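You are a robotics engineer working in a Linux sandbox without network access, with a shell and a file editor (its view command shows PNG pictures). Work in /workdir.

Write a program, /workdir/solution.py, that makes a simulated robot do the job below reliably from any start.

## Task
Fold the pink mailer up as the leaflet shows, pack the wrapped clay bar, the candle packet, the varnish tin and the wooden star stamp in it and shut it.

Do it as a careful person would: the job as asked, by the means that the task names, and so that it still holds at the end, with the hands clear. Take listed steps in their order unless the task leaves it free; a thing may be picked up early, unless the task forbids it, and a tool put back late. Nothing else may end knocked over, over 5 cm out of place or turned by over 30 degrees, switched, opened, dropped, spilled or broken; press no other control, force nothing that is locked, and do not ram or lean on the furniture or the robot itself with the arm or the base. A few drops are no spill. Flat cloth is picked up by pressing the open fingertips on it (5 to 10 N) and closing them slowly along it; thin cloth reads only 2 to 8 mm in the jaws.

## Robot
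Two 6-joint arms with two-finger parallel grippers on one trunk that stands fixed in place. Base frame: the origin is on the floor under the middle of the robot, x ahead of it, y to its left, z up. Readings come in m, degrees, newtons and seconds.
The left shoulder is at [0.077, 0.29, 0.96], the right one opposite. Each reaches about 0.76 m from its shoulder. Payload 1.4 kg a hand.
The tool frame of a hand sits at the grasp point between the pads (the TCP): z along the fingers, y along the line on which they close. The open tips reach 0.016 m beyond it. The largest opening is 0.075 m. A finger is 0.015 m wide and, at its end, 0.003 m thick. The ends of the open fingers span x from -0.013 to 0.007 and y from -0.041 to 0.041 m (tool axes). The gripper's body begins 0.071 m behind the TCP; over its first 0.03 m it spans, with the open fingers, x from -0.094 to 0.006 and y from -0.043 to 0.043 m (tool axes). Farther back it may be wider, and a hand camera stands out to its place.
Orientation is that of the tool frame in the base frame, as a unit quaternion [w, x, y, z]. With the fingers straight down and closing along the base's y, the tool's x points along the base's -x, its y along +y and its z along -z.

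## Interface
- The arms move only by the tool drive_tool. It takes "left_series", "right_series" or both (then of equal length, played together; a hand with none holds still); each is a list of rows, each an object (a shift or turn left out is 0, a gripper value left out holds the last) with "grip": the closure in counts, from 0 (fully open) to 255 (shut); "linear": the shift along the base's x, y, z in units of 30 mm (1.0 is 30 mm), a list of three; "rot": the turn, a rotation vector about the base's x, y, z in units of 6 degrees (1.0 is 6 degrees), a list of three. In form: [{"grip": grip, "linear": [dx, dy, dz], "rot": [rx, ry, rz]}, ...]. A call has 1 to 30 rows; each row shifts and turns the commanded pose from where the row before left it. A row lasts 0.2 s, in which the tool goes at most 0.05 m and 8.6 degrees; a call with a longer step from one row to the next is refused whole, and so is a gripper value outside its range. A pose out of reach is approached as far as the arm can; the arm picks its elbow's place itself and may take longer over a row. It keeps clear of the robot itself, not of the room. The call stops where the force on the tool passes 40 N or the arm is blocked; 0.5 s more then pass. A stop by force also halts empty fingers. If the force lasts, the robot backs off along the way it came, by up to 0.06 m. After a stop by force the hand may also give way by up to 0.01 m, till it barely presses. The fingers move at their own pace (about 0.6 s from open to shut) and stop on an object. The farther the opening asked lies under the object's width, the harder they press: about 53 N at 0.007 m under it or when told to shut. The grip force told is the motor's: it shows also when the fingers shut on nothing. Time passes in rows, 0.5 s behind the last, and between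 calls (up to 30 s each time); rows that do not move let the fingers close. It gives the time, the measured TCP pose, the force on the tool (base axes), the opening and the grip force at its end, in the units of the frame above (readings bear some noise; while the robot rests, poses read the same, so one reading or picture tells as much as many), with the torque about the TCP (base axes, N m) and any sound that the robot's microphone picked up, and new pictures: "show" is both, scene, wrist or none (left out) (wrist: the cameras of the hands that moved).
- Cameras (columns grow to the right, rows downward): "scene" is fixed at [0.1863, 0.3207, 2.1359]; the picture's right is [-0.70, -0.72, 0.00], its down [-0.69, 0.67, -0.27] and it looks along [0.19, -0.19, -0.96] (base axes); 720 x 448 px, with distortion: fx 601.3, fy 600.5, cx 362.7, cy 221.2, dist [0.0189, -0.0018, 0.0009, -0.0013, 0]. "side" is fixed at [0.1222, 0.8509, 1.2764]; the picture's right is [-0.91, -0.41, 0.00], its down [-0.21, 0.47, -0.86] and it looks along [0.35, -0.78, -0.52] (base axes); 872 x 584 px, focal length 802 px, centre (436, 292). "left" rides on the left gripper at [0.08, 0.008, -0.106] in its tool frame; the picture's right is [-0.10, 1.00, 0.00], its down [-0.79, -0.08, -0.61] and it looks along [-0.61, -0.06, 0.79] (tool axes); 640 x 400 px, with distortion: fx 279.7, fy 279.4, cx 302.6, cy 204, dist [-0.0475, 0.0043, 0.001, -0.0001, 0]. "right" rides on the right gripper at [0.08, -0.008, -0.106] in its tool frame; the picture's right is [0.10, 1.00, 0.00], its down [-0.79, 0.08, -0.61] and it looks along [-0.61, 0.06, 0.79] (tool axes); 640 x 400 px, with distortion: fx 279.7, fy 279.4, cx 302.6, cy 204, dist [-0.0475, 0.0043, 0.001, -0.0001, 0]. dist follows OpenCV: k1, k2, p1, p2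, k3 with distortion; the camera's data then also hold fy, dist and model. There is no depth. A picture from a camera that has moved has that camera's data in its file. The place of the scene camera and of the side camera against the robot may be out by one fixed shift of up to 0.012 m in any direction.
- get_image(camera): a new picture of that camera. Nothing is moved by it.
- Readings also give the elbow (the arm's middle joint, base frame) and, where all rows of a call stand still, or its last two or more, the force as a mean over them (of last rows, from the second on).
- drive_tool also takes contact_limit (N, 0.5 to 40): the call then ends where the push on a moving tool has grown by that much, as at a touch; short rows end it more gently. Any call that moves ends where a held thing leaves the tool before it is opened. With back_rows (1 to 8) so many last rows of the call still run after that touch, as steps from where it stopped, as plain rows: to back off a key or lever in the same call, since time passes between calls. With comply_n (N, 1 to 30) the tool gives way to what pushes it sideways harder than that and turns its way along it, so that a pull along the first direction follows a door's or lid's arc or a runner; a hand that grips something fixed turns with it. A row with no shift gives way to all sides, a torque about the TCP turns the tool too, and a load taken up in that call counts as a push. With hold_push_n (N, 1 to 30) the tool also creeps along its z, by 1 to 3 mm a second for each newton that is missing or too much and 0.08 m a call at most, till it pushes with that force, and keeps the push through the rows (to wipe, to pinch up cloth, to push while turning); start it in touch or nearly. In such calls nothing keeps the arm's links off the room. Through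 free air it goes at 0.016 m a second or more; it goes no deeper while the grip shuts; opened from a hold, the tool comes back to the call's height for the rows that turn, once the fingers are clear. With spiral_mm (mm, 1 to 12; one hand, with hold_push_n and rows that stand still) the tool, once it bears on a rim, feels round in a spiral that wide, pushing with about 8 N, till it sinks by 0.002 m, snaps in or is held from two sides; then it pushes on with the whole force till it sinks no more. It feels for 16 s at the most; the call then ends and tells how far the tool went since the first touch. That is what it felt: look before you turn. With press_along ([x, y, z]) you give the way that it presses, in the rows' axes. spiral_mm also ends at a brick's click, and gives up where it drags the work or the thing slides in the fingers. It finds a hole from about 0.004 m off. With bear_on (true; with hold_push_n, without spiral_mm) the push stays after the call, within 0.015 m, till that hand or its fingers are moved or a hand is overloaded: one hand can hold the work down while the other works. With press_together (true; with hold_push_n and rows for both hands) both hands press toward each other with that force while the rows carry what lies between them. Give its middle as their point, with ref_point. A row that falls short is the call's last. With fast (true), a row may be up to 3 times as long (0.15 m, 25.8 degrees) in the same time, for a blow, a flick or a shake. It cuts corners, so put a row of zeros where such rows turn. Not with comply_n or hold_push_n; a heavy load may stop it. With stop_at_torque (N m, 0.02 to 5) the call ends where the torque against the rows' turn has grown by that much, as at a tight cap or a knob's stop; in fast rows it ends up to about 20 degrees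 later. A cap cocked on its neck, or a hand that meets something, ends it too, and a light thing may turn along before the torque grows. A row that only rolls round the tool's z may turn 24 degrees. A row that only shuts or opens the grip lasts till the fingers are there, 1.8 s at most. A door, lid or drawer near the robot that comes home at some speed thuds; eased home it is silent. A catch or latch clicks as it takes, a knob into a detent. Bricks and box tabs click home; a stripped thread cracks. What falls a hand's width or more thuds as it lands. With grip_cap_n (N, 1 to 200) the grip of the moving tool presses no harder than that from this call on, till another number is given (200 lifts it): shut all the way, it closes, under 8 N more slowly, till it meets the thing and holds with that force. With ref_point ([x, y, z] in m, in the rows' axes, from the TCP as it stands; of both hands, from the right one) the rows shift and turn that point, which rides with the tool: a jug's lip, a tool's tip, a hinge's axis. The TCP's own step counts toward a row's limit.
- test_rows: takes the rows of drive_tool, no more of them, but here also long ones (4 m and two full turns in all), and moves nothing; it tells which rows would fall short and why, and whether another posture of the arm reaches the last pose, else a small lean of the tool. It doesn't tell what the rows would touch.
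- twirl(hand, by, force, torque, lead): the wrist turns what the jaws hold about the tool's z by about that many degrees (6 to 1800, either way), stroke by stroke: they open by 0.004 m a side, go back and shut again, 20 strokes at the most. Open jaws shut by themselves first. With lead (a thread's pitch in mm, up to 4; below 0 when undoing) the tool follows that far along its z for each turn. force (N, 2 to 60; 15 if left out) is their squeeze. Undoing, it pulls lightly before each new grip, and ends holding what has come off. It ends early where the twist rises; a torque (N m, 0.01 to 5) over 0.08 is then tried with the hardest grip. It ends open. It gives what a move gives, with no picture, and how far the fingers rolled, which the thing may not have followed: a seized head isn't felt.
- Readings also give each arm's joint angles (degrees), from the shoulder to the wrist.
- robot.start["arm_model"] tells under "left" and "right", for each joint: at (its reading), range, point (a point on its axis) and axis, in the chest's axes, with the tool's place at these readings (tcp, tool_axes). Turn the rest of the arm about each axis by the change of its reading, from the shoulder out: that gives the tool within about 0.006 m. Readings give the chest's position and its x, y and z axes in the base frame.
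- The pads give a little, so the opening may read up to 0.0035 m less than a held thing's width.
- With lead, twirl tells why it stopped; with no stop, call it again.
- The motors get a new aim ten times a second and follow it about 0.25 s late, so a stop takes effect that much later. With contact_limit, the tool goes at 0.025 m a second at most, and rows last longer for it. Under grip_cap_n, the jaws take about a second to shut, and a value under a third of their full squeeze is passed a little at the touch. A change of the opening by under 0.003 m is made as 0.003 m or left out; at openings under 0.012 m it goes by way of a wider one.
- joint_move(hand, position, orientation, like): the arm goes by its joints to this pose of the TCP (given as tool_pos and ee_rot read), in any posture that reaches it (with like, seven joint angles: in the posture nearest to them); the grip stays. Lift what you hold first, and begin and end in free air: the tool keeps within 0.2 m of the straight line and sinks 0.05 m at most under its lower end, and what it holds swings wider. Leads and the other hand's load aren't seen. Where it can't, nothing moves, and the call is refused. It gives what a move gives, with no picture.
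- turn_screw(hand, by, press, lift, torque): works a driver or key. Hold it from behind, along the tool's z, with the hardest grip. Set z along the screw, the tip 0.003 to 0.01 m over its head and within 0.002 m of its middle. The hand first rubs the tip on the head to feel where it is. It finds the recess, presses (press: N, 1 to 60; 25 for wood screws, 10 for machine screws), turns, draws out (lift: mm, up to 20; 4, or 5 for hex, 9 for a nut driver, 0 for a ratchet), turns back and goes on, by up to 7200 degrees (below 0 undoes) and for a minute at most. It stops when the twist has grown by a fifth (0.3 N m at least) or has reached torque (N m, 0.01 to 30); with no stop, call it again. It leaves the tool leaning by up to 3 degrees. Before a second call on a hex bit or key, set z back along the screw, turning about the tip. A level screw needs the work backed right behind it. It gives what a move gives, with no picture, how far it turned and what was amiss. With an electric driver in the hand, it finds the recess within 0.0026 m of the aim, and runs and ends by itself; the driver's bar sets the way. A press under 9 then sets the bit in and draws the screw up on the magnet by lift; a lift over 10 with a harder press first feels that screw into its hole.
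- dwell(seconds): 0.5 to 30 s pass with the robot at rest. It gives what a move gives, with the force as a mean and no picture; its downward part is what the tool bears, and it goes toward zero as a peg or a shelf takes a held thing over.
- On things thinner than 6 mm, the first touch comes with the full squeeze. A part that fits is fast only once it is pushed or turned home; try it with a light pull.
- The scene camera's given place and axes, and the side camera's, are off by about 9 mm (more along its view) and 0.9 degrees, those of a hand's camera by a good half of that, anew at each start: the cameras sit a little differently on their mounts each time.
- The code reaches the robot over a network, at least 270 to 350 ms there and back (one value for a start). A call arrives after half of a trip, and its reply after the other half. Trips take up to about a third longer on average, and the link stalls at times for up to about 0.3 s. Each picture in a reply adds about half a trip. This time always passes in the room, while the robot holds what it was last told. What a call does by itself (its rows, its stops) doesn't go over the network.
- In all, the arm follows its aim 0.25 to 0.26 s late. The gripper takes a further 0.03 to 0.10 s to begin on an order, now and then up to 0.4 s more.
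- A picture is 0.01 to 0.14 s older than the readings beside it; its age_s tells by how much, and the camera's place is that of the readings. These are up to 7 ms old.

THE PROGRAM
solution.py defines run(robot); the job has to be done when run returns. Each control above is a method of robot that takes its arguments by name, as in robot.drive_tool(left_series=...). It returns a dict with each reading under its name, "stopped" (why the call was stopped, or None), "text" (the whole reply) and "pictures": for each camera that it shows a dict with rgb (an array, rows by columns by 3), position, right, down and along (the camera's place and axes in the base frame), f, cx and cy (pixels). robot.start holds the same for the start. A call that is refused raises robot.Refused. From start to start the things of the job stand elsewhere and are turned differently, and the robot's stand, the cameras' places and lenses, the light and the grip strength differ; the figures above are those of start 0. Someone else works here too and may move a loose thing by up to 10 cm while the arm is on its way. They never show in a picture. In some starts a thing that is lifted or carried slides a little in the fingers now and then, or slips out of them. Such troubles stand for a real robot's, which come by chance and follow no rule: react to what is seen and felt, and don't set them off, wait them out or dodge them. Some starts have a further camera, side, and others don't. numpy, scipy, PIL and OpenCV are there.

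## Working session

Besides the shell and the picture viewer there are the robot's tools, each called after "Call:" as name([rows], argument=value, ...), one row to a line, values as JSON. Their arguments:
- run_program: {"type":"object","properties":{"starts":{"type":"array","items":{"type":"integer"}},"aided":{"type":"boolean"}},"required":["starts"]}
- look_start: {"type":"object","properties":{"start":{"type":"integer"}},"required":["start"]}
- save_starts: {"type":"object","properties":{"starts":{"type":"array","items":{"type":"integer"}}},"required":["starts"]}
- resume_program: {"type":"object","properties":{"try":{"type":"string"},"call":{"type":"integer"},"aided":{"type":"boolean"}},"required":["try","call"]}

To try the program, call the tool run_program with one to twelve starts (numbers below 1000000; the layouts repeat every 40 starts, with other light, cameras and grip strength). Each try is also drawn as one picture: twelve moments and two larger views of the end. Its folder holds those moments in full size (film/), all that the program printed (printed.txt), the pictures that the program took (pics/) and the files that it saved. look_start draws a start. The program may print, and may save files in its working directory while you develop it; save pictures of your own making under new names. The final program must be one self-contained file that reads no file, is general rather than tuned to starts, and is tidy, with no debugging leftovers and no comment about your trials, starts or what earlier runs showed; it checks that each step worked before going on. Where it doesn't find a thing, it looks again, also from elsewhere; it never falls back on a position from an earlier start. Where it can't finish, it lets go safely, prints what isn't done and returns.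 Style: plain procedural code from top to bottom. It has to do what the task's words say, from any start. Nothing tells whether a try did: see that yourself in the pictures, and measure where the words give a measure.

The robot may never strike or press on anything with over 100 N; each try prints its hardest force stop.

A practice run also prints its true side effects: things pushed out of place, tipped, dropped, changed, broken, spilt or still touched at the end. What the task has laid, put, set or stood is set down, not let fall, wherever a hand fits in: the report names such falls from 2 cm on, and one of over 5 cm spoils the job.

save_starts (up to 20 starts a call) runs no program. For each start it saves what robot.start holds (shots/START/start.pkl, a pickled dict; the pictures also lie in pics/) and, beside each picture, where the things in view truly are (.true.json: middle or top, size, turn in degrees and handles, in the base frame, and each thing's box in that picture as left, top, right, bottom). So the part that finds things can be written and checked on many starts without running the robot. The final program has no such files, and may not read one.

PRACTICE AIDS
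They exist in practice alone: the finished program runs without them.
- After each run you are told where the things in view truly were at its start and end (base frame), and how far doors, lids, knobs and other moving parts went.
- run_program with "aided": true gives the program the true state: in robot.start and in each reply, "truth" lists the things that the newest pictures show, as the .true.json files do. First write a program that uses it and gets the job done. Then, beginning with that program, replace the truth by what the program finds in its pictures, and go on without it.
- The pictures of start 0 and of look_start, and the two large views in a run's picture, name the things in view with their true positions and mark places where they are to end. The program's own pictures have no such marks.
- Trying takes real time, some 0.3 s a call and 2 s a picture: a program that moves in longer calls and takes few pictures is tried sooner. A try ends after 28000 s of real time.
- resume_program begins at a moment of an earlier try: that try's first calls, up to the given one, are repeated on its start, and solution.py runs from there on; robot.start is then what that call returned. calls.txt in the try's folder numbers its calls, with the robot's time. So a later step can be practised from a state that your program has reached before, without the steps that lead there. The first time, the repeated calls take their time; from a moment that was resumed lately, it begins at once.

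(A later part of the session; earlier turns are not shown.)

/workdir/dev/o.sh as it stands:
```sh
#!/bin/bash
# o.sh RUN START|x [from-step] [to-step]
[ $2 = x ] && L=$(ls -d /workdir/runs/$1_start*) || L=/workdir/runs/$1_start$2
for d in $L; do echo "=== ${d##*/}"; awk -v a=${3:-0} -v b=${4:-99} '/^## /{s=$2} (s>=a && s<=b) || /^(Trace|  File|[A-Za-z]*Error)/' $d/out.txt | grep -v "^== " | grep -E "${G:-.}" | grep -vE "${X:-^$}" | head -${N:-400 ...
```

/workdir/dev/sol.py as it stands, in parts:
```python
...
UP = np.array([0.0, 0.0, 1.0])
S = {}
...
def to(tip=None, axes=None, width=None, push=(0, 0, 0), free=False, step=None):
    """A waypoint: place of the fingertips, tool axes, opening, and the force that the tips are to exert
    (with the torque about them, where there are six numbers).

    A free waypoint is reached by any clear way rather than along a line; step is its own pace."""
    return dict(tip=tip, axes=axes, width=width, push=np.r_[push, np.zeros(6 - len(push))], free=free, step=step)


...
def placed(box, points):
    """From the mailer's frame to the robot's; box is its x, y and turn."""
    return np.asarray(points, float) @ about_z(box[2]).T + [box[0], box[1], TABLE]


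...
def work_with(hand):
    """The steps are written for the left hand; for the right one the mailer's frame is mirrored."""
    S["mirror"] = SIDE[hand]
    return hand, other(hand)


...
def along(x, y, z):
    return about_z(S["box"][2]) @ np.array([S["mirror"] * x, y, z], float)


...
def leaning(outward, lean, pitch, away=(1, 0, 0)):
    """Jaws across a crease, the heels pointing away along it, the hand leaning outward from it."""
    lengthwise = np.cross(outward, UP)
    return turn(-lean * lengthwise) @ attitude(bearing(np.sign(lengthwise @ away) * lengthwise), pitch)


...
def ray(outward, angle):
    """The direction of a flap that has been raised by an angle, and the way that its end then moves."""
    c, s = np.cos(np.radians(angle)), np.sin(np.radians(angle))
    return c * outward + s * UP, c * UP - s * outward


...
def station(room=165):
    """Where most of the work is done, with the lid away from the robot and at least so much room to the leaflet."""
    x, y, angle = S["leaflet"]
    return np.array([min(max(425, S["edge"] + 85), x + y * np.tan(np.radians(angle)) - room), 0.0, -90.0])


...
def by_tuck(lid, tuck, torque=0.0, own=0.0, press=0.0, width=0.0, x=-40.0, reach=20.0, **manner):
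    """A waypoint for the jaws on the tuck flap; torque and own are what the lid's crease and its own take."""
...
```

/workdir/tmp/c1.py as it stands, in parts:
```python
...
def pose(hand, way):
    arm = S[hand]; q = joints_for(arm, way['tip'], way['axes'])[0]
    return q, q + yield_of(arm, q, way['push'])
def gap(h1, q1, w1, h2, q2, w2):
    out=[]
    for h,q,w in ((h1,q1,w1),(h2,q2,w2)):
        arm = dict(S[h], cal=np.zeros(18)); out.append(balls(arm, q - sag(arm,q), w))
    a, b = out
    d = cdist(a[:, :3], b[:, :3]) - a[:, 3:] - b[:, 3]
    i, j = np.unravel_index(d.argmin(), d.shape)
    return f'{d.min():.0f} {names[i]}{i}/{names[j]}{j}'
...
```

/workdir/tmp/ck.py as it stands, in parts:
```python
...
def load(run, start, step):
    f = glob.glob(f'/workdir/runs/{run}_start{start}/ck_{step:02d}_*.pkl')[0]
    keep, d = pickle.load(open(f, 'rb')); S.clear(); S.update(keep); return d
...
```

```bash
cd /workdir; for s in 212 224 234; do grep -B7 -A14 "not held upright" runs/098_start$s/out.txt | cut -c1-200; echo; done; grep -h "\] back [0-9]" runs/098_start*/out.txt | cut -c1-40 | tr '\n' ' '
```

```text
== 09 call 333 clock 671 cpu 39
## 9 lock_side left
[339] inspect v16 err[-0.1 -0.9  0.7] LBE+13 || [432.4  -2.8 -91.4] F=88 B=67 LFE=93 LBE=76 LO=37 RFE=93
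[346] light g14.1 |r [90 16 25] e[-1  2 -1] F[ 1 -3  4] w2.4 | 
[350] firm 5 g52.7 |r [90  8  6] e[0 1 3] F[  0   1 -13] w2.0 | dM[1 0 1] t0 F=89 LFE=93 LBE=76 LO=36 RFE=90 RBE=90 RO=37
[357] inspect v17 err[-3.2 -0.6  0.5] F-6 RBE-7 || [432.4  -2.8 -91.4] F=89 B=84 RFE=91 RBE=91 RO=37
[357] back 81.9 | 
Setback: the back wall is not held upright
   at lock_side:1934
[358] setback |l [-113  -40  166] e[-2  2 -3] F[ 0 -1  3] w75.1 |r [90 12  7] e[0 2 3] F[ -1   1 -15] w2.0 | dM[ 1 -3  1] t0 F=89 B=84 RFE=91 RBE=91 RO=37
[370] inspect v18 err[-3.2  2.8 -0.3] LBE+13 || [429.3 -18.8 -91.4] F=76 B=71 LID=-29 LFE=93 LBE=76 LO=36 RFE=91
[373] unmoved 956 [-2.1 -3.9  0. ]
[375] pinch front wall |l [-58 -54  28] e[0 3 3] F[-1 -1  2] w2.0 | 
[383] inspect v19 err[ 1.  -1.4  1.1] LBE+13 || [425.4  -5.8 -91.4] F=87 B=67 LFE=93 LBE=76 LO=36 RFE=91
[390] light g13.2 |r [89 15 29] e[-2  0  0] F[0 0 1] w2.4 | 
[396] firm 12 g52.9 |r [89  8  6] e[-1  1  2] F[  0   1 -15] w2.0 | dM[3 0 0] t0 F=88 LFE=92 LBE=77 LO=24 RFE=90 RBE=90 RO=36
[403] inspect v20 err[-3.2 -0.3  0.5] RBE-6 || [427.4  -3.8 -90.4] F=88 B=88 LID=-29 RFE=90 RBE=90 RO=36
[403] back 85.6 | 
[411] over |l [-71  -1  39] e[1 0 1] F[ 0  0 -3] w46.2 | dM[ 0 -3  1] t0 LFE=92 LBE=90 LO=90 LT=99 LI=22 RFE=90 RBE=90 RO=36
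[414] roll |l [-83   3  24] e[1 3 6] F[  1   3 -12] w23.8 | dM[-1 -3  1] t0 LFE=90 LBE=90 LO=90 LT=99 LI=59 RFE=90 RBE=90 RO=36
[416] shut |l [-89   3  25] e[1 3 7] F[ 1  1 -5] w8.8 | dM[-1 -3  1] t0 LFE=90 LBE=90 LO=90 LT=74 LI=106 RFE=90 RBE=90 RO=36
[418] light g10.6 |l [-89   3  25] e[1 4 7] F[ 1  0 -2] w9.2 | 

== 09 call 315 clock 628 cpu 38
## 9 lock_side right
[324] inspect v14 err[0.6 1.1 0.3] RBE+11 || [418.4   0.7 -89.7] F=89 B=66 LFE=92 RFE=92 RBE=79 RO=38
[331] light g14.0 |l [-90  17  26] e[1 2 1] F[ 0 -2  3] w2.5 | 
[336] firm 8 g53.9 |l [-90   8   7] e[0 1 3] F[  0   1 -13] w2.2 | dM[-1  1 -1] t0 F=89 LFE=90 LBE=90 LO=36 RFE=92 RBE=79 RO=38
[343] inspect v15 err[-0.8 -0.8  0.4] F-7 || [418.4   0.7 -89.7] F=90 B=84 LFE=90 LBE=90 LO=36
[343] back 82.3 | 
Setback: the back wall is not held upright
   at lock_side:1934
[344] setback |l [-92   9   6] e[0 1 3] F[  0   1 -14] w2.2 |r [113 -43 167] e[ 2 -2 -1] F[ 0 -1  3] w75.0 | dM[ 1 -1  0] t0 F=90 B=84 LFE=90 LBE=90 LO=36
[356] inspect v16 err[-0.5  1.6  0. ] F+16 LBE+6 || [418.4  15.7 -89.7] F=77 B=71 LID=-29 LFE=90 LBE=84 LO=36 RFE=92
[359] unmoved 50 [ 0.1 -1.3  0. ]
[361] pinch front wall |r [ 57 -55  27] e[-1  2  1] F[0 0 0] w2.0 | 
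[370] inspect v17 err[ 1.2  0.9 -0.5] RBE+11 || [423.5  -0.3 -88.7] F=88 B=66 LFE=90 RFE=92 RBE=79 RO=38
[377] light g13.5 |l [-90  16  28] e[1 0 2] F[0 0 0] w2.5 | 
[382] firm 8 g53.9 |l [-90   6   7] e[ 1 -1  3] F[  1   3 -16] w2.2 | dM[-2  1  0] t0 F=88 LFE=90 LBE=90 LO=35 RFE=92 RBE=80 RO=37
[389] inspect v18 err[-0.8 -0.7 -0.3] F-6 || [423.5  -1.3 -88.7] F=88 B=86 LFE=90 LBE=90 LO=35
[389] back 84.4 | 
[397] over |r [71 -2 37] e[-1 -1 -1] F[ 1 -1  0] w46.7 | dM[ 1 -2  0] t0 LFE=90 LBE=90 LO=35 RFE=92 RBE=90 RO=90 RT=99 RI=24
[400] roll |r [82  1 21] e[-1  1  3] F[-1  2 -9] w24.8 | dM[ 1 -2  0] t0 LFE=90 LBE=90 LO=35 RFE=92 RBE=90 RO=90 RT=98 RI=60
[402] shut |r [90  0 22] e[0 1 4] F[-1  1 -4] w8.5 | dM[ 1 -2  0] t0 LFE=90 LBE=90 LO=35 RFE=90 RBE=90 RO=90 RT=76 RI=104
[404] light g11.2 |r [90  1 22] e[-1  1  4] F[ 0  1 -1] w9.2 | 

== 09 call 322 clock 661 cpu 40
## 9 lock_side left
[330] inspect v15 err[-0.5 -1.9  0.5] LBE+9 || [407.9  -3.3 -90.9] F=88 B=66 LFE=93 LBE=81 LO=40 RFE=93
[337] light g13.8 |r [89 15 25] e[-3  0  0] F[0 0 0] w2.6 | 
[343] firm 12 g55.0 |r [87  6  6] e[-3 -1  3] F[  0   1 -14] w2.2 | dM[3 0 0] t0 F=89 LFE=93 LBE=80 LO=40 RFE=90 RBE=90 RO=35
[350] inspect v16 err[-1.4 -0.4  0.6]  || [407.9  -2.3 -90.9] F=89 B=83 RFE=90 RBE=90 RO=35
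[350] back 81.5 | 
Setback: the back wall is not held upright
   at lock_side:1934
[351] setback |l [-113  -39  168] e[-2  0  0] F[0 0 2] w74.9 |r [90  7  6] e[-3 -1  2] F[  0   1 -14] w2.2 | dM[ 0 -1  1] t0 F=89 B=83 RFE=90 RBE=90 RO=35
[364] inspect v17 err[ 0.5 -0.4  0.4] LBE+10 || [405.9 -17.3 -90.9] F=78 B=71 LID=-30 LFE=93 LBE=80 LO=39
[367] unmoved 158 [-0.4 -2.2  0. ]
[369] pinch front wall |l [-56 -56  26] e[2 1 0] F[0 0 1] w2.2 | 
[378] inspect v18 err[-0.2 -1.4  0.3] LBE+9 || [407.9   1.7 -90.9] F=88 B=66 LFE=92 LBE=80 LO=39 RFE=90
[385] light g13.7 |r [89 15 26] e[-2  0  1] F[ 1 -1  1] w2.6 | 
[391] firm 12 g55.0 |r [88  5  6] e[-3 -1  2] F[  0   2 -15] w2.2 | dM[2 0 0] t0 F=88 LFE=92 LBE=80 LO=39 RFE=90 RBE=90 RO=35
[398] inspect v19 err[-0.9 -0.4  0.3]  || [407.9   2.7 -90.9] F=88 B=85 RFE=90 RBE=90 RO=35
[398] back 83.2 | 
[406] over |l [-70   1  37] e[2 1 0] F[-1 -1 -1] w47.0 | dM[-1 -2  0] t0 LFE=92 LBE=90 LO=90 LT=94 LI=30 RFE=90 RBE=90 RO=35
[409] roll |l [-83   4  23] e[0 4 6] F[  1   2 -11] w22.4 | dM[-1 -2  0] t0 LFE=92 LBE=90 LO=90 LT=92 LI=69 RFE=90 RBE=90 RO=35
[411] shut |l [-89   4  24] e[2 4 6] F[ 1  1 -6] w8.6 | dM[-1 -2  0] t0 LFE=90 LBE=90 LO=90 LT=70 LI=110 RFE=90 RBE=90 RO=35
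[413] light g11.4 |l [-89   5  25] e[2 5 7] F[ 1  1 -3] w9.0 | 

[383] back 85.3 |  [343] back 83.2 |  [361] back 85.7 |  [357] back 81.9 |  [403] back 85.6 |  [381] back 85.8 |  [404] back 85.6 |  [385] back 83.5 |  [355] back 85.1 |  [344] back 84.3 |  [343] back 82.3 |  [389] back 84.4 |  [337] back 82.7 |  [350] back 81.5 |  [398] back 83.2 |  
```

```bash
cd /workdir; ls runs | cut -c1-3 | uniq | tail -8 | tr '\n' ' '; cat > tmp/k1.py <<'EOF'
import re,glob,sys
for r in sys.argv[1:]:
  for f in sorted(glob.glob(f'/workdir/runs/{r}_start*/out.txt')):
    L=open(f).read().split('\n')
    for i,l in enumerate(L):
        if re.search(r'\] back [0-9]',l):
            firm=[x for x in L[max(0,i-6):i] if '] firm' in x]
            light=[x for x in L[max(0,i-8):i] if '] light' in x]
            ins=[x for x in L[max(0,i-10):i] if '] inspect' in x]
            if not firm: continue
            B=[(re.search(r' B=(\d+)',x) or [0,'?'])[1] for x in ins]
            g=lambda x: re.sub(r' +',' ',x)
            print(f.split('/')[-2][:3],f.split('/')[-2][9:], 'B',B,'est',l.split()[2], g(light[-1].split('] ',1)[1].split(' F[')[0]), '|', g(firm[-1].split('] ',1)[1].split(' F[')[0]), g(re.search(r'dM\[.*?\]',firm[-1])[0]), [x[:80] for x in L[max(0,i-8):i] if 'passed its' in x] and 'STOP')
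EOF
python3 tmp/k1.py 094 095 098
```

```text
091 092 093 094 095 096 097 098 094 116 B ['69', '69', '87'] est 84.3 light g14.6 |r [91 15 25] e[-1 0 -1] | firm 8 g60.3 |r [89 6 6] e[-1 0 2] dM[ 0 -2 -1] []
094 117 B ['67', '66', '85'] est 82.7 light g14.2 |r [91 16 28] e[-2 0 3] | firm 12 g55.6 |r [89 6 6] e[-1 -1 2] dM[ 3 -1 0] []
094 119 B ['67', '67', '85'] est 83.5 light g14.8 |r [91 16 26] e[0 0 0] | firm 5 g58.6 |r [90 5 6] e[ 0 -2 2] dM[0 1 0] []
094 120 B ['69', '69', '87'] est 84.3 light g13.3 |l [-91 16 26] e[0 0 2] | firm 5 g53.3 |l [-91 7 8] e[-1 0 4] dM[ 1 -1 0] []
094 122 B ['68', '68', '86'] est 84.2 light g14.9 |l [-92 15 26] e[-1 -2 -3] | firm 12 g58.5 |l [-90 7 8] e[0 0 4] dM[ 1 -1 0] []
094 124 B ['69', '69', '88'] est 86.5 light g14.0 |l [-92 17 27] e[0 1 1] | firm 8 g56.4 |l [-90 8 7] e[0 2 4] dM[ 1 -1 0] []
094 126 B ['69', '69', '87'] est 85.3 light g14.5 |l [-91 16 26] e[ 1 0 -1] | firm 5 g57.0 |l [-90 7 8] e[0 0 5] dM[ 1 -1 0] []
094 128 B ['68', '68', '88'] est 85.9 light g13.7 |l [-91 16 26] e[ 1 1 -1] | firm 5 g56.0 |l [-90 6 5] e[1 0 2] dM[ 1 -1 1] []
094 131 B ['64', '64', '85'] est 83.9 light g12.4 |l [-90 17 26] e[2 2 1] | firm 8 g50.3 |l [-88 6 5] e[ 3 -1 1] dM[ 0 -1 0] []
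094 135 B ['68', '68', '86'] est 84.9 light g14.5 |l [-91 15 25] e[ 1 -1 -4] | firm 5 g57.3 |l [-89 5 5] e[ 1 -2 1] dM[ 1 -2 0] []
098 203 B ['68', '68', '87'] est 85.3 light g13.6 |r [91 16 26] e[-1 1 1] | firm 5 g53.1 |r [90 6 7] e[ 0 -1 3] dM[-1 -1 0] []
098 204 B ['68', '68', '85'] est 83.2 light g14.2 |l [-91 13 25] e[ 0 -3 -2] | firm 5 g56.5 |l [-91 6 8] e[0 0 4] dM[-2 0 0] []
098 209 B ['69', '69', '88'] est 85.7 light g15.0 |l [-89 17 27] e[3 2 0] | firm 8 g59.0 |l [-89 8 6] e[2 1 3] dM[-1 -1 0] []
098 212 B ['67', '67', '84'] est 81.9 light g14.1 |r [90 16 25] e[-1 2 -1] | firm 5 g52.7 |r [90 8 6] e[0 1 3] dM[1 0 1] []
098 212 B ['71', '67', '88'] est 85.6 light g13.2 |r [89 15 29] e[-2 0 0] | firm 12 g52.9 |r [89 8 6] e[-1 1 2] dM[3 0 0] []
098 213 B ['69', '69', '87'] est 85.8 light g13.6 |l [-91 17 26] e[1 1 0] | firm 5 g53.8 |l [-91 8 7] e[0 2 3] dM[ 1 -1 1] []
098 214 B ['69', '69', '86'] est 85.6 light g13.2 |r [91 15 26] e[-1 0 0] | firm 5 g52.8 |r [90 7 8] e[0 1 4] dM[ 0 -2 -1] []
098 215 B ['66', '66', '85'] est 83.5 light g14.4 |l [-91 15 25] e[ 0 -1 -1] | firm 12 g58.2 |l [-90 5 4] e[ 0 -2 1] dM[ 0 0 -1] []
098 216 B ['68', '68', '87'] est 85.1 light g15.0 |l [-91 17 27] e[ 0 1 -1] | firm 5 g58.4 |l [-90 8 8] e[0 2 4] dM[ 1 -2 0] []
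098 217 B ['68', '68', '86'] est 84.3 light g13.5 |l [-90 15 26] e[1 0 1] | firm 12 g54.1 |l [-87 6 5] e[ 3 -1 1] dM[-1 -2 0] STOP
098 224 B ['69', '66', '84'] est 82.3 light g14.0 |l [-90 17 26] e[1 2 1] | firm 8 g53.9 |l [-90 8 7] e[0 1 3] dM[-1 1 -1] []
098 224 B ['71', '66', '86'] est 84.4 light g13.5 |l [-90 16 28] e[1 0 2] | firm 8 g53.9 |l [-90 6 7] e[ 1 -1 3] dM[-2 1 0] []
098 232 B ['67', '66', '84'] est 82.7 light g14.4 |l [-89 15 27] e[2 0 0] | firm 5 g58.0 |l [-85 5 5] e[ 5 -2 1] dM[-3 -1 0] []
098 234 B ['69', '66', '83'] est 81.5 light g13.8 |r [89 15 25] e[-3 0 0] | firm 12 g55.0 |r [87 6 6] e[-3 -1 3] dM[3 0 0] []
098 234 B ['71', '66', '85'] est 83.2 light g13.7 |r [89 15 26] e[-2 0 1] | firm 12 g55.0 |r [88 5 6] e[-3 -1 2] dM[2 0 0] []
```

```bash
cd /workdir; grep -B9 -A8 "arm was blocked" runs/098_start209/out.txt | cut -c1-230 | head -40; echo; grep -B12 -A26 "wing has slipped" runs/098_start213/out.txt | cut -c1-230
```

```text
== 15 call 563 clock 1125 cpu 51
## 15 check_contents
== 16 call 568 clock 1130 cpu 51
## 16 fold_lid_flaps
[570] unmoved -26 [ 1.1 -3.9  0. ]
[572] pinch front wall |l [-48 -58  26] e[ 2 -2  1] F[-3 -1  7] w2.2 | 
[581] inspect v32 err[ 0.4 -1.6  0.2]  || [426.3   4.  -89.8] F=89 B=89 LFE=90 LBE=90 LO=90 LT=89 LI=91 RFE=90 RT=88
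[584] pinch tuck flap |r [ 41 110 181] e[1 8 7] F[-2  4 -3] w2.2 | 
[586] tuck |r [ 41 112 128] e[  1  -2 -14] F[-3  5 -5] w2.2 |l [-51 -58  24] e[-3  0 -1] F[  0   0 -12] w2.2 | dM[ 2 -2  0] t0 F=89 B=88 LID=-54 TK=135 LFE=90 LBE=90 LO=90 LT=88 LI=91
   ! 588 drive_tool stopped in row 6 (right hand): the arm was blocked; the commanded pose is now the measured one
Setback: a move was cut short: stopped in row 6 (right hand): the arm was blocked; the commanded pose is now the measured one
   at fold_lid_flaps:2037>bend_tuck:1993>cut_short:323
[589] setback |l [-50 -57  26] e[0 0 0] F[0 0 0] w2.2 |r [ 41  16 180] e[0 0 0] F[0 0 0] w2.2 | dM[ 2 -2  0] t0 F=89 TK=72 LFE=90 LBE=90 LO=90 LT=88 LI=91 RT=88
[603] inspect v33 err[0.7 1.4 0.6] LID+7 TK-56 LW-7 || [428.3   4.1 -89.8] F=89 B=91 LID=-10 TK=72 LFE=90 LBE=90 LO=90 LT=88 LI=91
[606] unmoved -937 [-5.  -1.4  0. ]
[608] pinch front wall |l [-48 -58  26] e[ 2 -1  0] F[-2  0  5] w2.2 | 
[614] inspect v34 err[-0.6 -1.1  0.2] TK-52 F-6 RW-8 || [427.3   4.1 -89.8] F=90 B=91 TK=72 LFE=90 LBE=90 LO=90 LT=88 LI=91 RT=88
[617] pinch tuck flap |r [ 45  66 182] e[ 5  8 -1] F[-2  4 -1] w2.2 | 
[619] tuck |r [ 44 116 135] e[ 4  2 -7] F[-1  1 -4] w2.2 |l [-52 -58  24] e[ 0 -2 -2] F[ -1   0 -10] w2.2 | dM[1 0 0] t0 F=90 B=90 LID=-48 TK=130 LFE=90 LBE=90 LO=90 LT=88 LI=91

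[575] pinch tuck flap |r [ 42 118 174] e[2 4 5] F[-2  4 -3] w2.0 | 
[577] tuck |r [ 41 112 132] e[  1  -2 -10] F[-3  5 -4] w2.0 |l [-51 -57  23] e[-2  2 -2] F[  2   0 -15] w2.4 | dM[3 0 0] t0 F=90 B=89 LID=-50 TK=132 LFE=90 LBE=90 LO=90 LT=89 LI=90
[580] lid |r [ 42  10 176] e[ 2 -6 -3] F[-6  6 -7] w2.0 |l [-51 -57  23] e[-2  2 -2] F[  2   0 -15] w2.4 | dM[3 0 0] t0 F=90 LID=6 TK=65 LFE=90 LBE=90 LO=90 LT=89 LI=90 RT=89
[587] inspect v32 err[-1.9  0.1 -0.3] LID+11 TK+6 || [438.1   5.7 -88.7] LID=7 TK=64 LFE=90 LT=89 RFE=90 RO=90 RT=89 RI=91
[590] wing |l [-119   63  122] e[-2  8  5] F[ 2 -1 -3] w32.0 | 
[591] wing |l [-115   56  122] e[-2  5  6] F[ 3 -1 -3] w49.6 | 
[592] wing |l [-104   39  111] e[ 1 -9 -4] F[ 3  0 -3] w63.6 | 
[593] wing |l [-85  35 113] e[ 8 -8 -1] F[ 2  0 -1] w69.6 | 
[594] wing |l [-70  41 121] e[9 0 8] F[ 2  1 -2] w69.6 | 
[595] wing |l [-62  49 124] e[ 5 11 12] F[ 2  1 -2] w57.6 | 
[596] wing |l [-58  51 123] e[ 0 18 12] F[ 2  1 -3] w35.6 | 
[598] crimp |l [-62  49 119] e[-1 11  7] F[-1 -3  0] w2.4 |r [ 44   5 172] e[  2 -12  -7] F[-6  7 -7] w2.0 | dM[  2 -16  -1] t0 B=91 LID=18 TK=52 LFE=90 LBE=90 LO=90 LT=89 LI=90 LW=5
Setback: the left wing has slipped off the finger
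   at fold_lid_flaps:2042>fold_wing:2022
[599] setback |l [-62  49 119] e[-1 11  7] F[-1 -3  0] w2.4 |r [ 44   5 172] e[  2 -12  -7] F[-6  7 -7] w2.0 | dM[  2 -16  -1] t0 B=91 LID=18 TK=52 LFE=90 LBE=90 LO=90 LT=89 LI=90 LW=5
[614] inspect v33 err[-1.8  0.4  0.7] TK-9 || [446.1   5.5 -87.7] F=90 B=91 LID=4 TK=58 LFE=90 LBE=90 LO=90 LT=89 LI=90 LW=20
[617] unmoved -455 [ 3.7 -1.8  0. ]
[619] pinch front wall |l [-48 -59  22] e[ 2 -2 -4] F[-2 -1  5] w2.0 | 
[629] inspect v34 err[-0.4 -2.3 -0.3] TK-9 F-6 || [434.1   6.8 -88.7] F=90 B=91 TK=58 LFE=90 LBE=90 LO=90 LT=89 LI=90 RT=88
   ! 632 drive_tool the left forearm leant on something, up to 18 N
[632] pinch tuck flap |r [ 43  23 186] e[ 3  0 -3] F[-3  3 -2] w2.4 | 
   ! 633 drive_tool the left forearm leant on something, up to 16 N
[634] tuck |r [ 36 112 143] e[-4 -2  1] F[ 2 -2 -4] w2.0 |l [-55 -49  20] e[-8  6 -5] F[  4  -1 -18] w2.0 | dM[  8 -11  -1] t0 F=89 B=89 LID=-40 TK=125 LFE=90 LBE=90 LO=90 LT=89 LI=90
[637] lid |r [ 38   9 174] e[-2 -6 -6] F[ 1 -1 -4] w2.0 |l [-54 -48  20] e[-8  7 -5] F[  4  -1 -18] w2.0 | dM[  8 -11  -1] t0 F=89 LID=15 TK=56 LFE=90 LBE=90 LO=90 LT=89 LI=90 RT=88
[644] inspect v35 err[-0.7  1.6  0.7] TK+6 || [443.3  12.5 -87.7] LID=15 TK=57 LFE=90 LT=89 LW=20 RFE=90 RO=90 RT=88 RI=91
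[647] wing |l [-117   52  114] e[ 0 -5 -4] F[ 1  0 -2] w32.0 | 
[648] wing |l [-111   48  112] e[ 2 -5 -4] F[ 1  0 -1] w50.0 | 
[649] wing |l [-103   47  116] e[ 2 -2  1] F[ 2  0 -2] w64.0 | 
[650] wing |l [-91  47 119] e[2 2 5] F[ 4  1 -2] w70.0 | 
[651] wing |l [-75  43 117] e[4 1 4] F[ 3  1 -2] w66.8 | 
[652] wing |l [-64  46 119] e[4 6 7] F[ 3  2 -1] w58.0 | 
[653] wing |l [-59  47 120] e[-1 12  9] F[ 3  2 -1] w36.0 | 
[655] crimp |l [-61  46 117] e[0 7 5] F[-2 -3  1] w4.4 |r [ 51  -3 172] e[ 1 -7 -8] F[ 0  0 -5] w2.0 | dM[ -6 -10   2] t0 LID=19 TK=52 LFE=90 LBE=90 LO=90 LT=89 LI=90 LW=172 RT=88
[660] left tuck |r [202  21 189] e[ 2 13  3] F[ 2 -5  3] w30.0 |l [-61  40 116] e[1 7 4] F[-1 -2 -5] w4.0 | dM[-9 -7 -1] t0 B=90 LID=19 TK=56 LFE=90 LBE=90 LO=90 LT=89 LI=90 LW=172
[663] wing |r [117  60 116] e[ 0  4 -2] F[ 0 -1 -1] w32.0 | 
[664] wing |r [116  61 118] e[3 8 1] F[-2 -2 -2] w49.6 | 
[665] wing |r [107  51 114] e[ 2  2 -1] F[-3 -2 -1] w63.6 | 
[666] wing |r [ 88  34 109] e[ -5 -11  -5] F[-3  0  1] w70.4 | 
[667] wing |r [ 70  37 117] e[-9 -5  4] F[-2  1  0] w67.6 | 
```

```bash
cd /workdir; grep -H "leant\|thud\|blocked\|refused\|out of reach" runs/09[4-8]_start*/out.txt | cut -c6-190; echo; for f in runs/09[468]_start*/out.txt; do grep -A1 "\] lid |" $f | grep inspect | sed -E 's/ +/ /g; s/\|\|.*LID=/ LID=/; s/ LFE.*//' | cut -c1-90; done
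```

```text
094_start127/out.txt:   ! 423 drive_tool right hand out of reach, approached as far as the arm can: row 3 (row 3: the arm would meet the other arm; short by 0.005 m and 1.0 degrees)
094_start127/out.txt:Setback: a move was cut short: out of reach
094_start127/out.txt:   ! 429 drive_tool left hand out of reach, approached as far as the arm can: row 10 (row 10: the arm would meet the robot's body; short by 0.009 m and 0.0 degrees)
094_start127/out.txt:   ! 431 drive_tool left hand out of reach, approached as far as the arm can: row 2 (row 2: the arm would meet the robot's body; short by 0.004 m and 0.0 degrees)
094_start154/out.txt:   ! 345 drive_tool left hand out of reach, approached as far as the arm can: row 1 (row 1: the arm would meet the other arm; short by 0.022 m and 2.0 degrees)
094_start154/out.txt:Setback: a move was cut short: out of reach
094_start154/out.txt:   ! 351 drive_tool left hand out of reach, approached as far as the arm can: row 1 (row 1: the arm would meet the other arm; short by 0.01 m and 0.0 degrees)
094_start154/out.txt:   ! 352 drive_tool right hand out of reach, approached as far as the arm can: row 6 (row 6: the arm would meet the robot's body; short by 0.011 m and 0.0 degrees)
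094_start154/out.txt:   ! 354 drive_tool right hand out of reach, approached as far as the arm can: row 1 (row 1: the arm would meet the robot's body; short by 0.013 m and 1.0 degrees)
094_start154/out.txt:   ! 443 drive_tool left hand out of reach, approached as far as the arm can: row 1 (row 1: the arm would meet the other arm; short by 0.026 m and 1.0 degrees)
094_start154/out.txt:Setback: a move was cut short: out of reach
094_start154/out.txt:   ! 449 drive_tool left hand out of reach, approached as far as the arm can: row 1 (row 1: the arm would meet the other arm; short by 0.012 m and 0.0 degrees)
094_start154/out.txt:   ! 450 drive_tool right hand out of reach, approached as far as the arm can: row 4 (row 4: the arm would meet the robot's body; short by 0.009 m and 0.0 degrees)
094_start154/out.txt:   ! 451 drive_tool left hand out of reach, approached as far as the arm can: row 4 (row 4: the arm would meet the other arm; short by 0.012 m and 0.0 degrees)
094_start154/out.txt:   ! 452 drive_tool right hand out of reach, approached as far as the arm can: row 1 (row 1: the arm would meet the robot's body; short by 0.015 m and 1.0 degrees)
094_start154/out.txt:   ! 453 drive_tool left hand out of reach, approached as far as the arm can: row 1 (row 1: the arm would meet the other arm; short by 0.021 m and 1.0 degrees)
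094_start154/out.txt:   ! 454 drive_tool right hand out of reach, approached as far as the arm can: row 1 (row 1: the arm would meet the robot's body; short by 0.022 m and 1.0 degrees)
094_start154/out.txt:   ! 455 drive_tool left hand out of reach, approached as far as the arm can: row 1 (row 1: the arm would meet the other arm; short by 0.019 m and 1.0 degrees)
094_start154/out.txt:   ! 456 drive_tool right hand out of reach, approached as far as the arm can: row 1 (row 1: the arm would meet the robot's body; short by 0.015 m and 1.0 degrees)
094_start154/out.txt:   ! 458 drive_tool right hand out of reach, approached as far as the arm can: row 1 (row 1: the arm would meet the robot's body; short by 0.041 m and 1.0 degrees)
094_start154/out.txt:Setback: a move was cut short: out of reach
094_start154/out.txt:   ! 463 drive_tool right hand out of reach, approached as far as the arm can: row 1 (row 1: the arm would meet the robot's body; short by 0.013 m and 1.0 degrees)
094_start154/out.txt:   ! 464 drive_tool right hand out of reach, approached as far as the arm can: row 1 (row 1: the arm would meet the robot's body; short by 0.015 m and 1.0 degrees)
094_start154/out.txt:   ! 502 drive_tool left hand out of reach, approached as far as the arm can: row 1 (row 1: the arm would meet the other arm; short by 0.016 m and 1.0 degrees)
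094_start154/out.txt:Setback: a move was cut short: out of reach
095_start3/out.txt:   ! 7 drive_tool right hand out of reach, approached as far as the arm can: row 7 (row 7: the arm would meet the robot's body; short by 0.015 m and 0.0 degrees)
095_start3/out.txt:a move was cut short: out of reach
095_start3/out.txt:   ! 12 drive_tool right hand out of reach, approached as far as the arm can: row 17 (row 17: the arm would meet the robot's body; short by 0.007 m and 0.0 degrees)
095_start3/out.txt:a move was cut short: out of reach
095_start3/out.txt:   ! 18 drive_tool right hand out of reach, approached as far as the arm can: row 5 (row 5: the arm would meet the other arm; short by 0.016 m and 0.0 degrees)
095_start3/out.txt:a move was cut short: out of reach
098_start209/out.txt:Setback: a pose that the job needs is out of reach
098_start209/out.txt:   ! 588 drive_tool stopped in row 6 (right hand): the arm was blocked; the commanded pose is now the measured one
098_start209/out.txt:Setback: a move was cut short: stopped in row 6 (right hand): the arm was blocked; the commanded pose is now the measured one
098_start213/out.txt:   ! 632 drive_tool the left forearm leant on something, up to 18 N
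098_start213/out.txt:   ! 633 drive_tool the left forearm leant on something, up to 16 N

[536] inspect v28 err[-1.8 1.1 -0.7]  LID=6 TK=66
[601] inspect v34 err[-1.7 1.2 0.2]  LID=14 TK=56 LT=88 RFE=90 RBE=90 RO=90 RT=88 RI=91
[534] inspect v27 err[-1.2 0.3 0.4] || [428.5 1.2 -90.5] TK=71
[543] inspect v29 err[-1.9 1.3 0.4] LID+10 TK+7  LID=9 TK=62
[599] inspect v32 err[-1.9 0.8 -0.2]  LID=6 TK=66
[538] inspect v29 err[ 0.2 0.5 -1.1]  LID=3 TK=68
[547] inspect v31 err[-1.1 0.4 -0.1] || [431.4 6.9 -90.3] TK=71
[550] inspect v28 err[ 0.3 -0.1 0.3]  LID=8 TK=63
[560] inspect v31 err[-2.2 -0.4 -0.1]  LID=4 TK=68
[527] inspect v27 err[-1. -0.5 -0.5] TK-7 || [427.2 8. -89.1] TK=76
[617] inspect v33 err[-1.8 1.1 -0.3] LID+10 TK+8  LID=9 TK=62 LT=88 RFE=90 RBE=90 RO=90 RT
[744] inspect v34 err[-0.7 0.1 0. ]  LID=4 TK=70
[628] inspect v33 err[-1.2 0.7 0.3] TK-7 || [422.5 -2.5 -92. ] TK=75
[711] inspect v41 err[-2.1 -0.4 0.1]  LID=4 TK=68
[570] inspect v30 err[-0.6 0.1 0.9]  LID=7 TK=65
[560] inspect v30 err[-1.6 0.2 -0.1]  LID=7 TK=65
[608] inspect v33 err[-0.1 0.6 -0.4] || [429.3 1. -89.9] TK=69
[625] inspect v35 err[-1.9 -0.6 -0.8] || [424.7 6.7 -91.1] TK=71
[604] inspect v29 err[-0.4 -0.3 0. ]  LID=8 TK=64 LT=90 RFE=90 RBE=90 RO=90 RT=88 RI=91
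[660] inspect v38 err[-1.5 0.1 -0.6] || [418.7 -3.7 -91.5] TK=70
[559] inspect v31 err[-1.5 0.4 -0.4] TK-7 || [406.7 -2. -90.7] TK=75
[568] inspect v32 err[-1.2 0.5 -0.2] TK+10  LID=10 TK=60 LT=88 RFE=90 RBE=90 RO=90 RT=88 R
[586] inspect v33 err[-2.4 1.2 -0.2] LID+7  LID=7 TK=64
[540] inspect v30 err[-0.9 0.6 0. ] TK+7  LID=8 TK=63
[629] inspect v35 err[-0.1 0. 0.1] LW-7 RW-6  LID=9 TK=63 LT=88 RFE=90 RBE=90 RO=90 RT=88 
[634] inspect v36 err[-2.9 1.2 0.2] || [420.5 0.2 -91.4] TK=71
[587] inspect v32 err[-1.9 0.1 -0.3] LID+11 TK+6  LID=7 TK=64
[644] inspect v35 err[-0.7 1.6 0.7] TK+6  LID=15 TK=57
[606] inspect v35 err[-1.7 0.2 -0.6] TK-6 || [422.9 -0. -90.5] TK=75
[591] inspect v32 err[-1.3 0.4 -0.3] || [429.7 8.1 -88.7] TK=70
[556] inspect v31 err[-1.6 -0.5 1.1]  LID=3 TK=69
[553] inspect v29 err[-2.1 0.8 -0.4] || [425.5 6.3 -89.4] TK=71
[583] inspect v31 err[-0.4 0.1 -0.3]  LID=9 TK=62 LT=88 RFE=90 RBE=90 RO=90 RT=90 RI=90
[539] inspect v27 err[-2.1 1.3 0.4] TK+7  LID=9 TK=62
[606] inspect v34 err[-1. -0.3 -0. ]  LID=6 TK=66 LT=87 RFE=90 RBE=90 RO=90 RT=88 RI=91
```

```bash
cd /workdir; dev/o.sh 098 215 0 4 | cut -c1-200
```

```text
=== 098_start215
## 0 get_ready
survey [396.4 -267.4 24.8] true [390 -274 24] l199:1.1 l187:1.3 l176:0.9 l165:1.3 l111:1.7 l165:0.5 r153:0.8 r175:0.9 r142:0.8 r114:0.5 r198:0.7 r172:0.5 r139:0.6 tips ['left', 'right']
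edge 210.0 leaflet [686.2 -158.2 3 ] B [440 -65 0] A [425 0 -90] {'cla': array([324., 118., 21]), 'can': array([577., 57., 68]), 'var': array([385., -472., -13]), 'sta': array([290., -479., -40])}
## 1 clear_away clay bar
[72] item v1 clay bar left [322.9 119.5 22.3] err[-2 1.9 0.5]
[74] down |l [98 379 8] e[-1 -3 0] F[2 -1 -11] w67.9 | 
[76] grip |l [97 381 7] e[-1 -2 -2] F[2 -1 -11] w39.5 | 
[77] carried |l [262 591 30] e[-5 0 -3] F[2 0 -6] w39.5 | 
[78] set |l [266 590 6] e[-5 -2 0] F[3 0 -12] w39.5 | 
[82] item v2 clay bar left [394.1 380.2 59.1] err[-1.1 4.5 1.3]
## 2 clear_away candle packet
[88] item v3 candle packet left [573.5 60.4 68.2] err[-3.4 5.1 0.4]
[90] down |l [302 220 15] e[0 -5 7] F[2 -1 -6] w74.5 | 
Setback: a finger has landed on the candle packet
 at clear_away:2175>park:1359>pick_up:1295
[91] setback |l [302 220 15] e[0 -5 7] F[2 -1 -6] w74.5 |r [-210 -124 242] e[-1 3 2] F[0 0 -1] w74.9 | dM[0 0 0] 
[105] inspect v4 err[2.2 1.4 0.1] || [396.4 -267.4 24.8] 
[109] item v5 candle packet left [573 59.2 67.8] err[-3.8 4 0 ]
[111] down |l [298 219 15] e[3 -2 7] F[1 -2 -6] w74.5 | 
Setback: a finger has landed on the candle packet
 at clear_away:2175>park:1359>pick_up:1295
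[112] setback |l [298 219 15] e[3 -2 7] F[1 -2 -6] w74.5 |r [-212 -126 240] e[0 1 0] F[0 0 -1] w74.9 | dM[3 0 0] 
[124] inspect v6 err[3.2 1.2 0.1] || [396.4 -267.4 24.8] 
[128] item v7 candle packet left [574.3 60.4 67.9] err[-2.5 5.2 0.1]
[130] down |l [297 220 15] e[0 -3 6] F[2 -1 -6] w74.5 | 
[132] grip |l [295 222 9] e[-1 -2 1] F[1 0 -4] w59.2 | 
[133] carried |l [362 522 34] e[-2 1 -1] F[1 0 -3] w59.2 | 
[134] set |l [364 522 10] e[-1 1 2] F[2 0 -7] w59.2 | 
[138] item v8 candle packet left [513.5 363.1 -36.7] err[-2 4.7 0.5]
## 3 clear_away varnish tin
## 4 clear_away star stamp
```

```bash
cd /workdir; cat tmp/c2.py; cat tmp/ck.py; sed -n '/^## 16/,/^## 17/p' runs/098_start213/out.txt | head -8 | cut -c1-200
```

```text
import sys; sys.path.insert(0,'/workdir/tmp')
from ck import *
import ck
exec(open('/workdir/tmp/c1.py').read().split('for st in')[0].split('from ck import *')[1])
for st in (116,127,154):
    load('094', st, 9)
    side = other(S['first']); holder = other(side)
    S['box'] = station(165); work_with(holder); S['folds'].update({side+' wall': 45, 'front': 88, 'back':67})
    print(st)
    for cp, cl in ((46,0),(42,0),(46,5)):
      clamp = to(at(-90,7,4), leaning(along(-1,0,0),cl,cp), 0, -12*UP)
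      qc, ac = pose(holder, clamp)
      print(' clamp', cp, cl, {k:v for k,v in ck.gap(holder, to(at(-92,16,24), clamp['axes'], 40), ['back','lid','front',holder+' wall',holder+' inner'])[1].items()})
      for x, pitch in ((50,19),(58,19),(65,19),(50,25),(50,30),(58,25)):
        out, hinge = along(0,-1,0), placed(S['box'], [-SIDE[side]*x, -56.5, 11.5])
        way = to(hinge + 14*ray(out,88)[0], leaning(out, 2, pitch, hinge - S[side]['point'][0]), 38)
        q, a = pose(side, way)
        print('   ', x, pitch, gap(side, a, 38, holder, ac, 2), ck.gap(side, way, [side+' inner', side+' wall', side+' front ear']))
import sys, pickle, glob
sys.path.insert(0, '/workdir/dev')
from sol import *
import sol
np.set_printoptions(precision=1, suppress=True, linewidth=200)
def load(run, start, step):
    f = glob.glob(f'/workdir/runs/{run}_start{start}/ck_{step:02d}_*.pkl')[0]
    keep, d = pickle.load(open(f, 'rb')); S.clear(); S.update(keep); return d
def gap(hand, way, names=None):
    q, room = joints_for(S[hand], way['tip'], way['axes'])
    b = balls(S[hand], q, way['width'] if way['width'] is not None else 0)
    poses = panel_poses(S['box'], S['folds'])
    out = {}
    for n in names or PANELS:
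        pts = SPECKLES[n] @ poses[n][0].T + poses[n][1]
        d = cdist(b[:, :3], pts).min(1) - b[:, 3]
        out[n] = (round(d.min()), int(d.argmin()))
    return round(room), out
## 16 fold_lid_flaps
[562] unmoved -109 [3.7 0.1 0. ]
[564] pinch front wall |l [-48 -53  24] e[ 2  3 -1] F[-1  0  2] w2.4 | 
[572] inspect v31 err[-0.4 -2.6 -0.2]  || [438.1   5.7 -88.7] F=90 B=89 LFE=90 LBE=90 LO=90 LT=90 LI=90 RFE=90 RT=89 RI=90
[575] pinch tuck flap |r [ 42 118 174] e[2 4 5] F[-2  4 -3] w2.0 | 
[577] tuck |r [ 41 112 132] e[  1  -2 -10] F[-3  5 -4] w2.0 |l [-51 -57  23] e[-2  2 -2] F[  2   0 -15] w2.4 | dM[3 0 0] t0 F=90 B=89 LID=-50 TK=132 LFE=90 LBE=90 LO=90 LT=89 LI=90
[580] lid |r [ 42  10 176] e[ 2 -6 -3] F[-6  6 -7] w2.0 |l [-51 -57  23] e[-2  2 -2] F[  2   0 -15] w2.4 | dM[3 0 0] t0 F=90 LID=6 TK=65 LFE=90 LBE=90 LO=90 LT=89 LI=90 RT=89
[587] inspect v32 err[-1.9  0.1 -0.3] LID+11 TK+6 || [438.1   5.7 -88.7] LID=7 TK=64 LFE=90 LT=89 RFE=90 RO=90 RT=89 RI=91
```

```bash
cd /workdir; cat > tmp/c3.py <<'EOF'
import sys; sys.path.insert(0,'/workdir/tmp')
from ck import *
import ck
exec(open('/workdir/tmp/c1.py').read().split('for st in')[0].split('from ck import *')[1])
for st in (209,213,203,234):
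    load('098', st, 16)
    S['box'] = station(165); work_with('right')
    print(st, S['box'])
    ways = {'lid5': by_tuck(5, 68, 170, 0, 5, reach=34), 'retry': by_tuck(1, 49, width=40, reach=32), 'retry2': by_tuck(10, 70, width=40, reach=32), 'mid': by_tuck(-18,82,50,50,5,reach=28)}
    for x, pitch, lean in ((50,36,0),(58,36,0),(65,36,0),(50,45,0),(58,45,0),(50,28,0),(50,20,0)):
        out, hinge = along(0,-1,0), placed(S['box'], [-x, -56.5, 11.5])
        way = to(hinge + 14*ray(out,89)[0], leaning(out, 1+lean, pitch, hinge - S['left']['point'][0]), 2, -12*UP)
        q, a = pose('left', way)
        print('   ', x, pitch, {k: gap('left', a, 2, 'right', pose('right', w)[1], 2) for k, w in ways.items()}, ck.gap('left', dict(way, width=56), ['left wall','left top', 'lid']))
EOF
head -20 tmp/c1.py; OMP_NUM_THREADS=1 python3 tmp/c3.py
```

```text
import sys; sys.path.insert(0,'/workdir/tmp')
from ck import *
names = ['up']*6+['fore']*7+['wrist']*3+['w2']*2+['body']*3+['cam']*4+['rail']*9+['fin']*22
def pose(hand, way):
    arm = S[hand]; q = joints_for(arm, way['tip'], way['axes'])[0]
    return q, q + yield_of(arm, q, way['push'])
def gap(h1, q1, w1, h2, q2, w2):
    out=[]
    for h,q,w in ((h1,q1,w1),(h2,q2,w2)):
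        arm = dict(S[h], cal=np.zeros(18)); out.append(balls(arm, q - sag(arm,q), w))
    a, b = out
    d = cdist(a[:, :3], b[:, :3]) - a[:, 3:] - b[:, 3]
    i, j = np.unravel_index(d.argmin(), d.shape)
    return f'{d.min():.0f} {names[i]}{i}/{names[j]}{j}'
for st in (116,117,119,120,122,124,126,127,128,131,135,154):
    load('094', st, 9)
    side = other(S['first']); holder = other(side)
    S['box'] = station(165); work_with(holder)
    clamp = to(at(-90,7,4), leaning(along(-1,0,0),0,46), 0, -12*UP)
    qc, ac = pose(holder, clamp)
209 [425.   0. -90.]
    50 36 {'lid5': '90 fin44/fin42', 'retry': '104 w217/fin42', 'retry2': '91 rail26/fin44', 'mid': '99 rail27/fin44'} (50, {'left wall': (8, 38), 'left top': (4, 37), 'lid': (69, 38)})
    58 36 {'lid5': '96 fin44/fin42', 'retry': '113 w217/fin42', 'retry2': '97 rail26/fin44', 'mid': '105 rail27/fin44'} (49, {'left wall': (2, 37), 'left top': (-2, 37), 'lid': (69, 38)})
    65 36 {'lid5': '102 fin44/fin42', 'retry': '120 w217/fin42', 'retry2': '103 rail26/fin44', 'mid': '111 rail27/fin44'} (48, {'left wall': (-3, 37), 'left top': (-3, 37), 'lid': (70, 38)})
    50 45 {'lid5': '106 fin44/fin42', 'retry': '136 w217/fin42', 'retry2': '107 fin55/fin44', 'mid': '118 fin44/fin44'} (45, {'left wall': (0, 38), 'left top': (-1, 37), 'lid': (68, 38)})
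    58 45 {'lid5': '113 fin44/fin42', 'retry': '144 w217/fin42', 'retry2': '113 fin55/fin44', 'mid': '124 fin44/fin44'} (44, {'left wall': (-3, 37), 'left top': (-4, 37), 'lid': (69, 38)})
    50 28 {'lid5': '75 fin44/fin42', 'retry': '75 w217/fin42', 'retry2': '74 rail26/fin44', 'mid': '73 w217/fin55'} (56, {'left wall': (16, 38), 'left top': (10, 37), 'lid': (70, 38)})
    50 20 {'lid5': '56 rail26/fin43', 'retry': '45 w217/fin42', 'retry2': '46 w217/fin53', 'mid': '44 w217/fin55'} (62, {'left wall': (22, 37), 'left top': (16, 37), 'lid': (70, 38)})
213 [435.   0. -90.]
    50 36 {'lid5': '95 rail27/fin34', 'retry': '104 w217/fin34', 'retry2': '103 w217/fin34', 'mid': '108 rail27/fin41'} (56, {'left wall': (8, 38), 'left top': (4, 37), 'lid': (69, 38)})
    58 36 {'lid5': '102 rail27/fin34', 'retry': '113 w217/fin34', 'retry2': '112 w217/fin34', 'mid': '115 rail27/fin41'} (55, {'left wall': (2, 37), 'left top': (-2, 37), 'lid': (69, 38)})
    65 36 {'lid5': '108 fin44/fin34', 'retry': '120 w217/fin34', 'retry2': '120 w217/fin34', 'mid': '120 rail27/fin41'} (54, {'left wall': (-3, 37), 'left top': (-3, 37), 'lid': (70, 38)})
    50 45 {'lid5': '111 fin44/fin34', 'retry': '135 w217/fin34', 'retry2': '130 rail25/fin43', 'mid': '126 rail27/fin34'} (48, {'left wall': (0, 38), 'left top': (-1, 37), 'lid': (68, 38)})
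    58 45 {'lid5': '117 fin44/fin34', 'retry': '144 w217/fin34', 'retry2': '135 rail27/fin34', 'mid': '133 rail27/fin34'} (47, {'left wall': (-3, 37), 'left top': (-4, 37), 'lid': (69, 38)})
    50 28 {'lid5': '77 rail27/fin34', 'retry': '76 w217/fin34', 'retry2': '75 w217/fin34', 'mid': '85 w217/fin52'} (61, {'left wall': (16, 38), 'left top': (10, 37), 'lid': (70, 38)})
    50 20 {'lid5': '59 rail27/fin34', 'retry': '47 w217/fin34', 'retry2': '46 w217/fin34', 'mid': '56 w217/fin52'} (57, {'left wall': (22, 37), 'left top': (16, 37), 'lid': (70, 38)})
203 [425.   0. -90.]
    50 36 {'lid5': '89 fin44/fin42', 'retry': '108 w217/fin41', 'retry2': '95 rail26/fin43', 'mid': '101 rail27/fin43'} (52, {'left wall': (8, 38), 'left top': (4, 37), 'lid': (69, 38)})
    58 36 {'lid5': '96 fin44/fin42', 'retry': '116 w217/fin41', 'retry2': '102 rail26/fin43', 'mid': '107 rail27/fin43'} (51, {'left wall': (2, 37), 'left top': (-2, 37), 'lid': (69, 38)})
    65 36 {'lid5': '102 fin44/fin42', 'retry': '123 w217/fin41', 'retry2': '108 rail26/fin43', 'mid': '113 rail27/fin43'} (50, {'left wall': (-3, 37), 'left top': (-3, 37), 'lid': (70, 38)})
    50 45 {'lid5': '106 fin44/fin42', 'retry': '139 w217/fin41', 'retry2': '112 fin55/fin44', 'mid': '120 rail27/fin43'} (47, {'left wall': (0, 38), 'left top': (-1, 37), 'lid': (68, 38)})
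    58 45 {'lid5': '112 fin44/fin42', 'retry': '148 w217/fin41', 'retry2': '118 fin55/fin44', 'mid': '127 fin44/fin43'} (46, {'left wall': (-3, 37), 'left top': (-4, 37), 'lid': (69, 38)})
    50 28 {'lid5': '74 rail27/fin41', 'retry': '78 w217/fin41', 'retry2': '75 w217/fin52', 'mid': '76 w217/fin55'} (57, {'left wall': (16, 38), 'left top': (10, 37), 'lid': (70, 38)})
    50 20 {'lid5': '54 rail27/fin41', 'retry': '49 w217/fin41', 'retry2': '45 w217/fin52', 'mid': '45 w217/fin55'} (64, {'left wall': (22, 37), 'left top': (16, 37), 'lid': (70, 38)})
234 [410.4   0.  -90. ]
    50 36 {'lid5': '94 fin44/fin41', 'retry': '102 w217/fin34', 'retry2': '98 w217/fin34', 'mid': '99 rail27/fin42'} (49, {'left wall': (8, 38), 'left top': (4, 37), 'lid': (69, 38)})
    58 36 {'lid5': '100 fin44/fin41', 'retry': '110 w217/fin34', 'retry2': '105 rail25/fin44', 'mid': '106 rail27/fin43'} (48, {'left wall': (2, 37), 'left top': (-2, 37), 'lid': (69, 38)})
    65 36 {'lid5': '106 fin44/fin41', 'retry': '117 w217/fin34', 'retry2': '111 rail25/fin44', 'mid': '111 rail27/fin43'} (47, {'left wall': (-3, 37), 'left top': (-3, 37), 'lid': (70, 38)})
    50 45 {'lid5': '109 fin44/fin41', 'retry': '132 w217/fin34', 'retry2': '117 rail25/fin44', 'mid': '119 rail27/fin42'} (43, {'left wall': (0, 38), 'left top': (-1, 37), 'lid': (68, 38)})
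    58 45 {'lid5': '115 fin44/fin41', 'retry': '140 w217/fin34', 'retry2': '123 rail25/fin44', 'mid': '125 rail27/fin43'} (42, {'left wall': (-3, 37), 'left top': (-4, 37), 'lid': (69, 38)})
    50 28 {'lid5': '76 rail27/fin40', 'retry': '74 w217/fin41', 'retry2': '69 w217/fin45', 'mid': '71 w217/fin54'} (54, {'left wall': (16, 38), 'left top': (10, 37), 'lid': (70, 38)})
    50 20 {'lid5': '58 rail27/fin40', 'retry': '45 w217/fin41', 'retry2': '40 w217/fin45', 'mid': '41 w217/fin54'} (60, {'left wall': (22, 37), 'left top': (16, 37), 'lid': (70, 38)})
```

```bash
cd /workdir; ls runs/098_start213/pics | awk -F_ '$1>=660 && $1<=690' | grep png | tr '\n' ' '; echo; ls runs/098_start209/pics | awk -F_ '$1>=615 && $1<=640' | grep png | tr '\n' ' '; grep -n "get_image" runs/098_start213/calls.txt | awk '$1 ~ /^6[2-4]/' | head; tail -2 runs/098_start213/calls.txt; ls runs/098_start213/pics | tail -2
```

```text
660_right.png 661_right.png 662_right.png 663_right.png 664_scene.png 669_scene.png 672_scene.png 677_left.png 678_left.png 679_scene.png 690_scene.png 
615_right.png 616_right.png 617_scene.png 622_scene.png 625_scene.png 637_left.png 638_left.png 639_scene.png 629:629 1286.6 s get_image
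634:634 1302.2 s get_image
637:637 1306.8 s get_image
644:644 1319.6 s get_image
736 1480.9 s drive_tool
737 1481.3 s get_image
772_scene.json
772_scene.png
```

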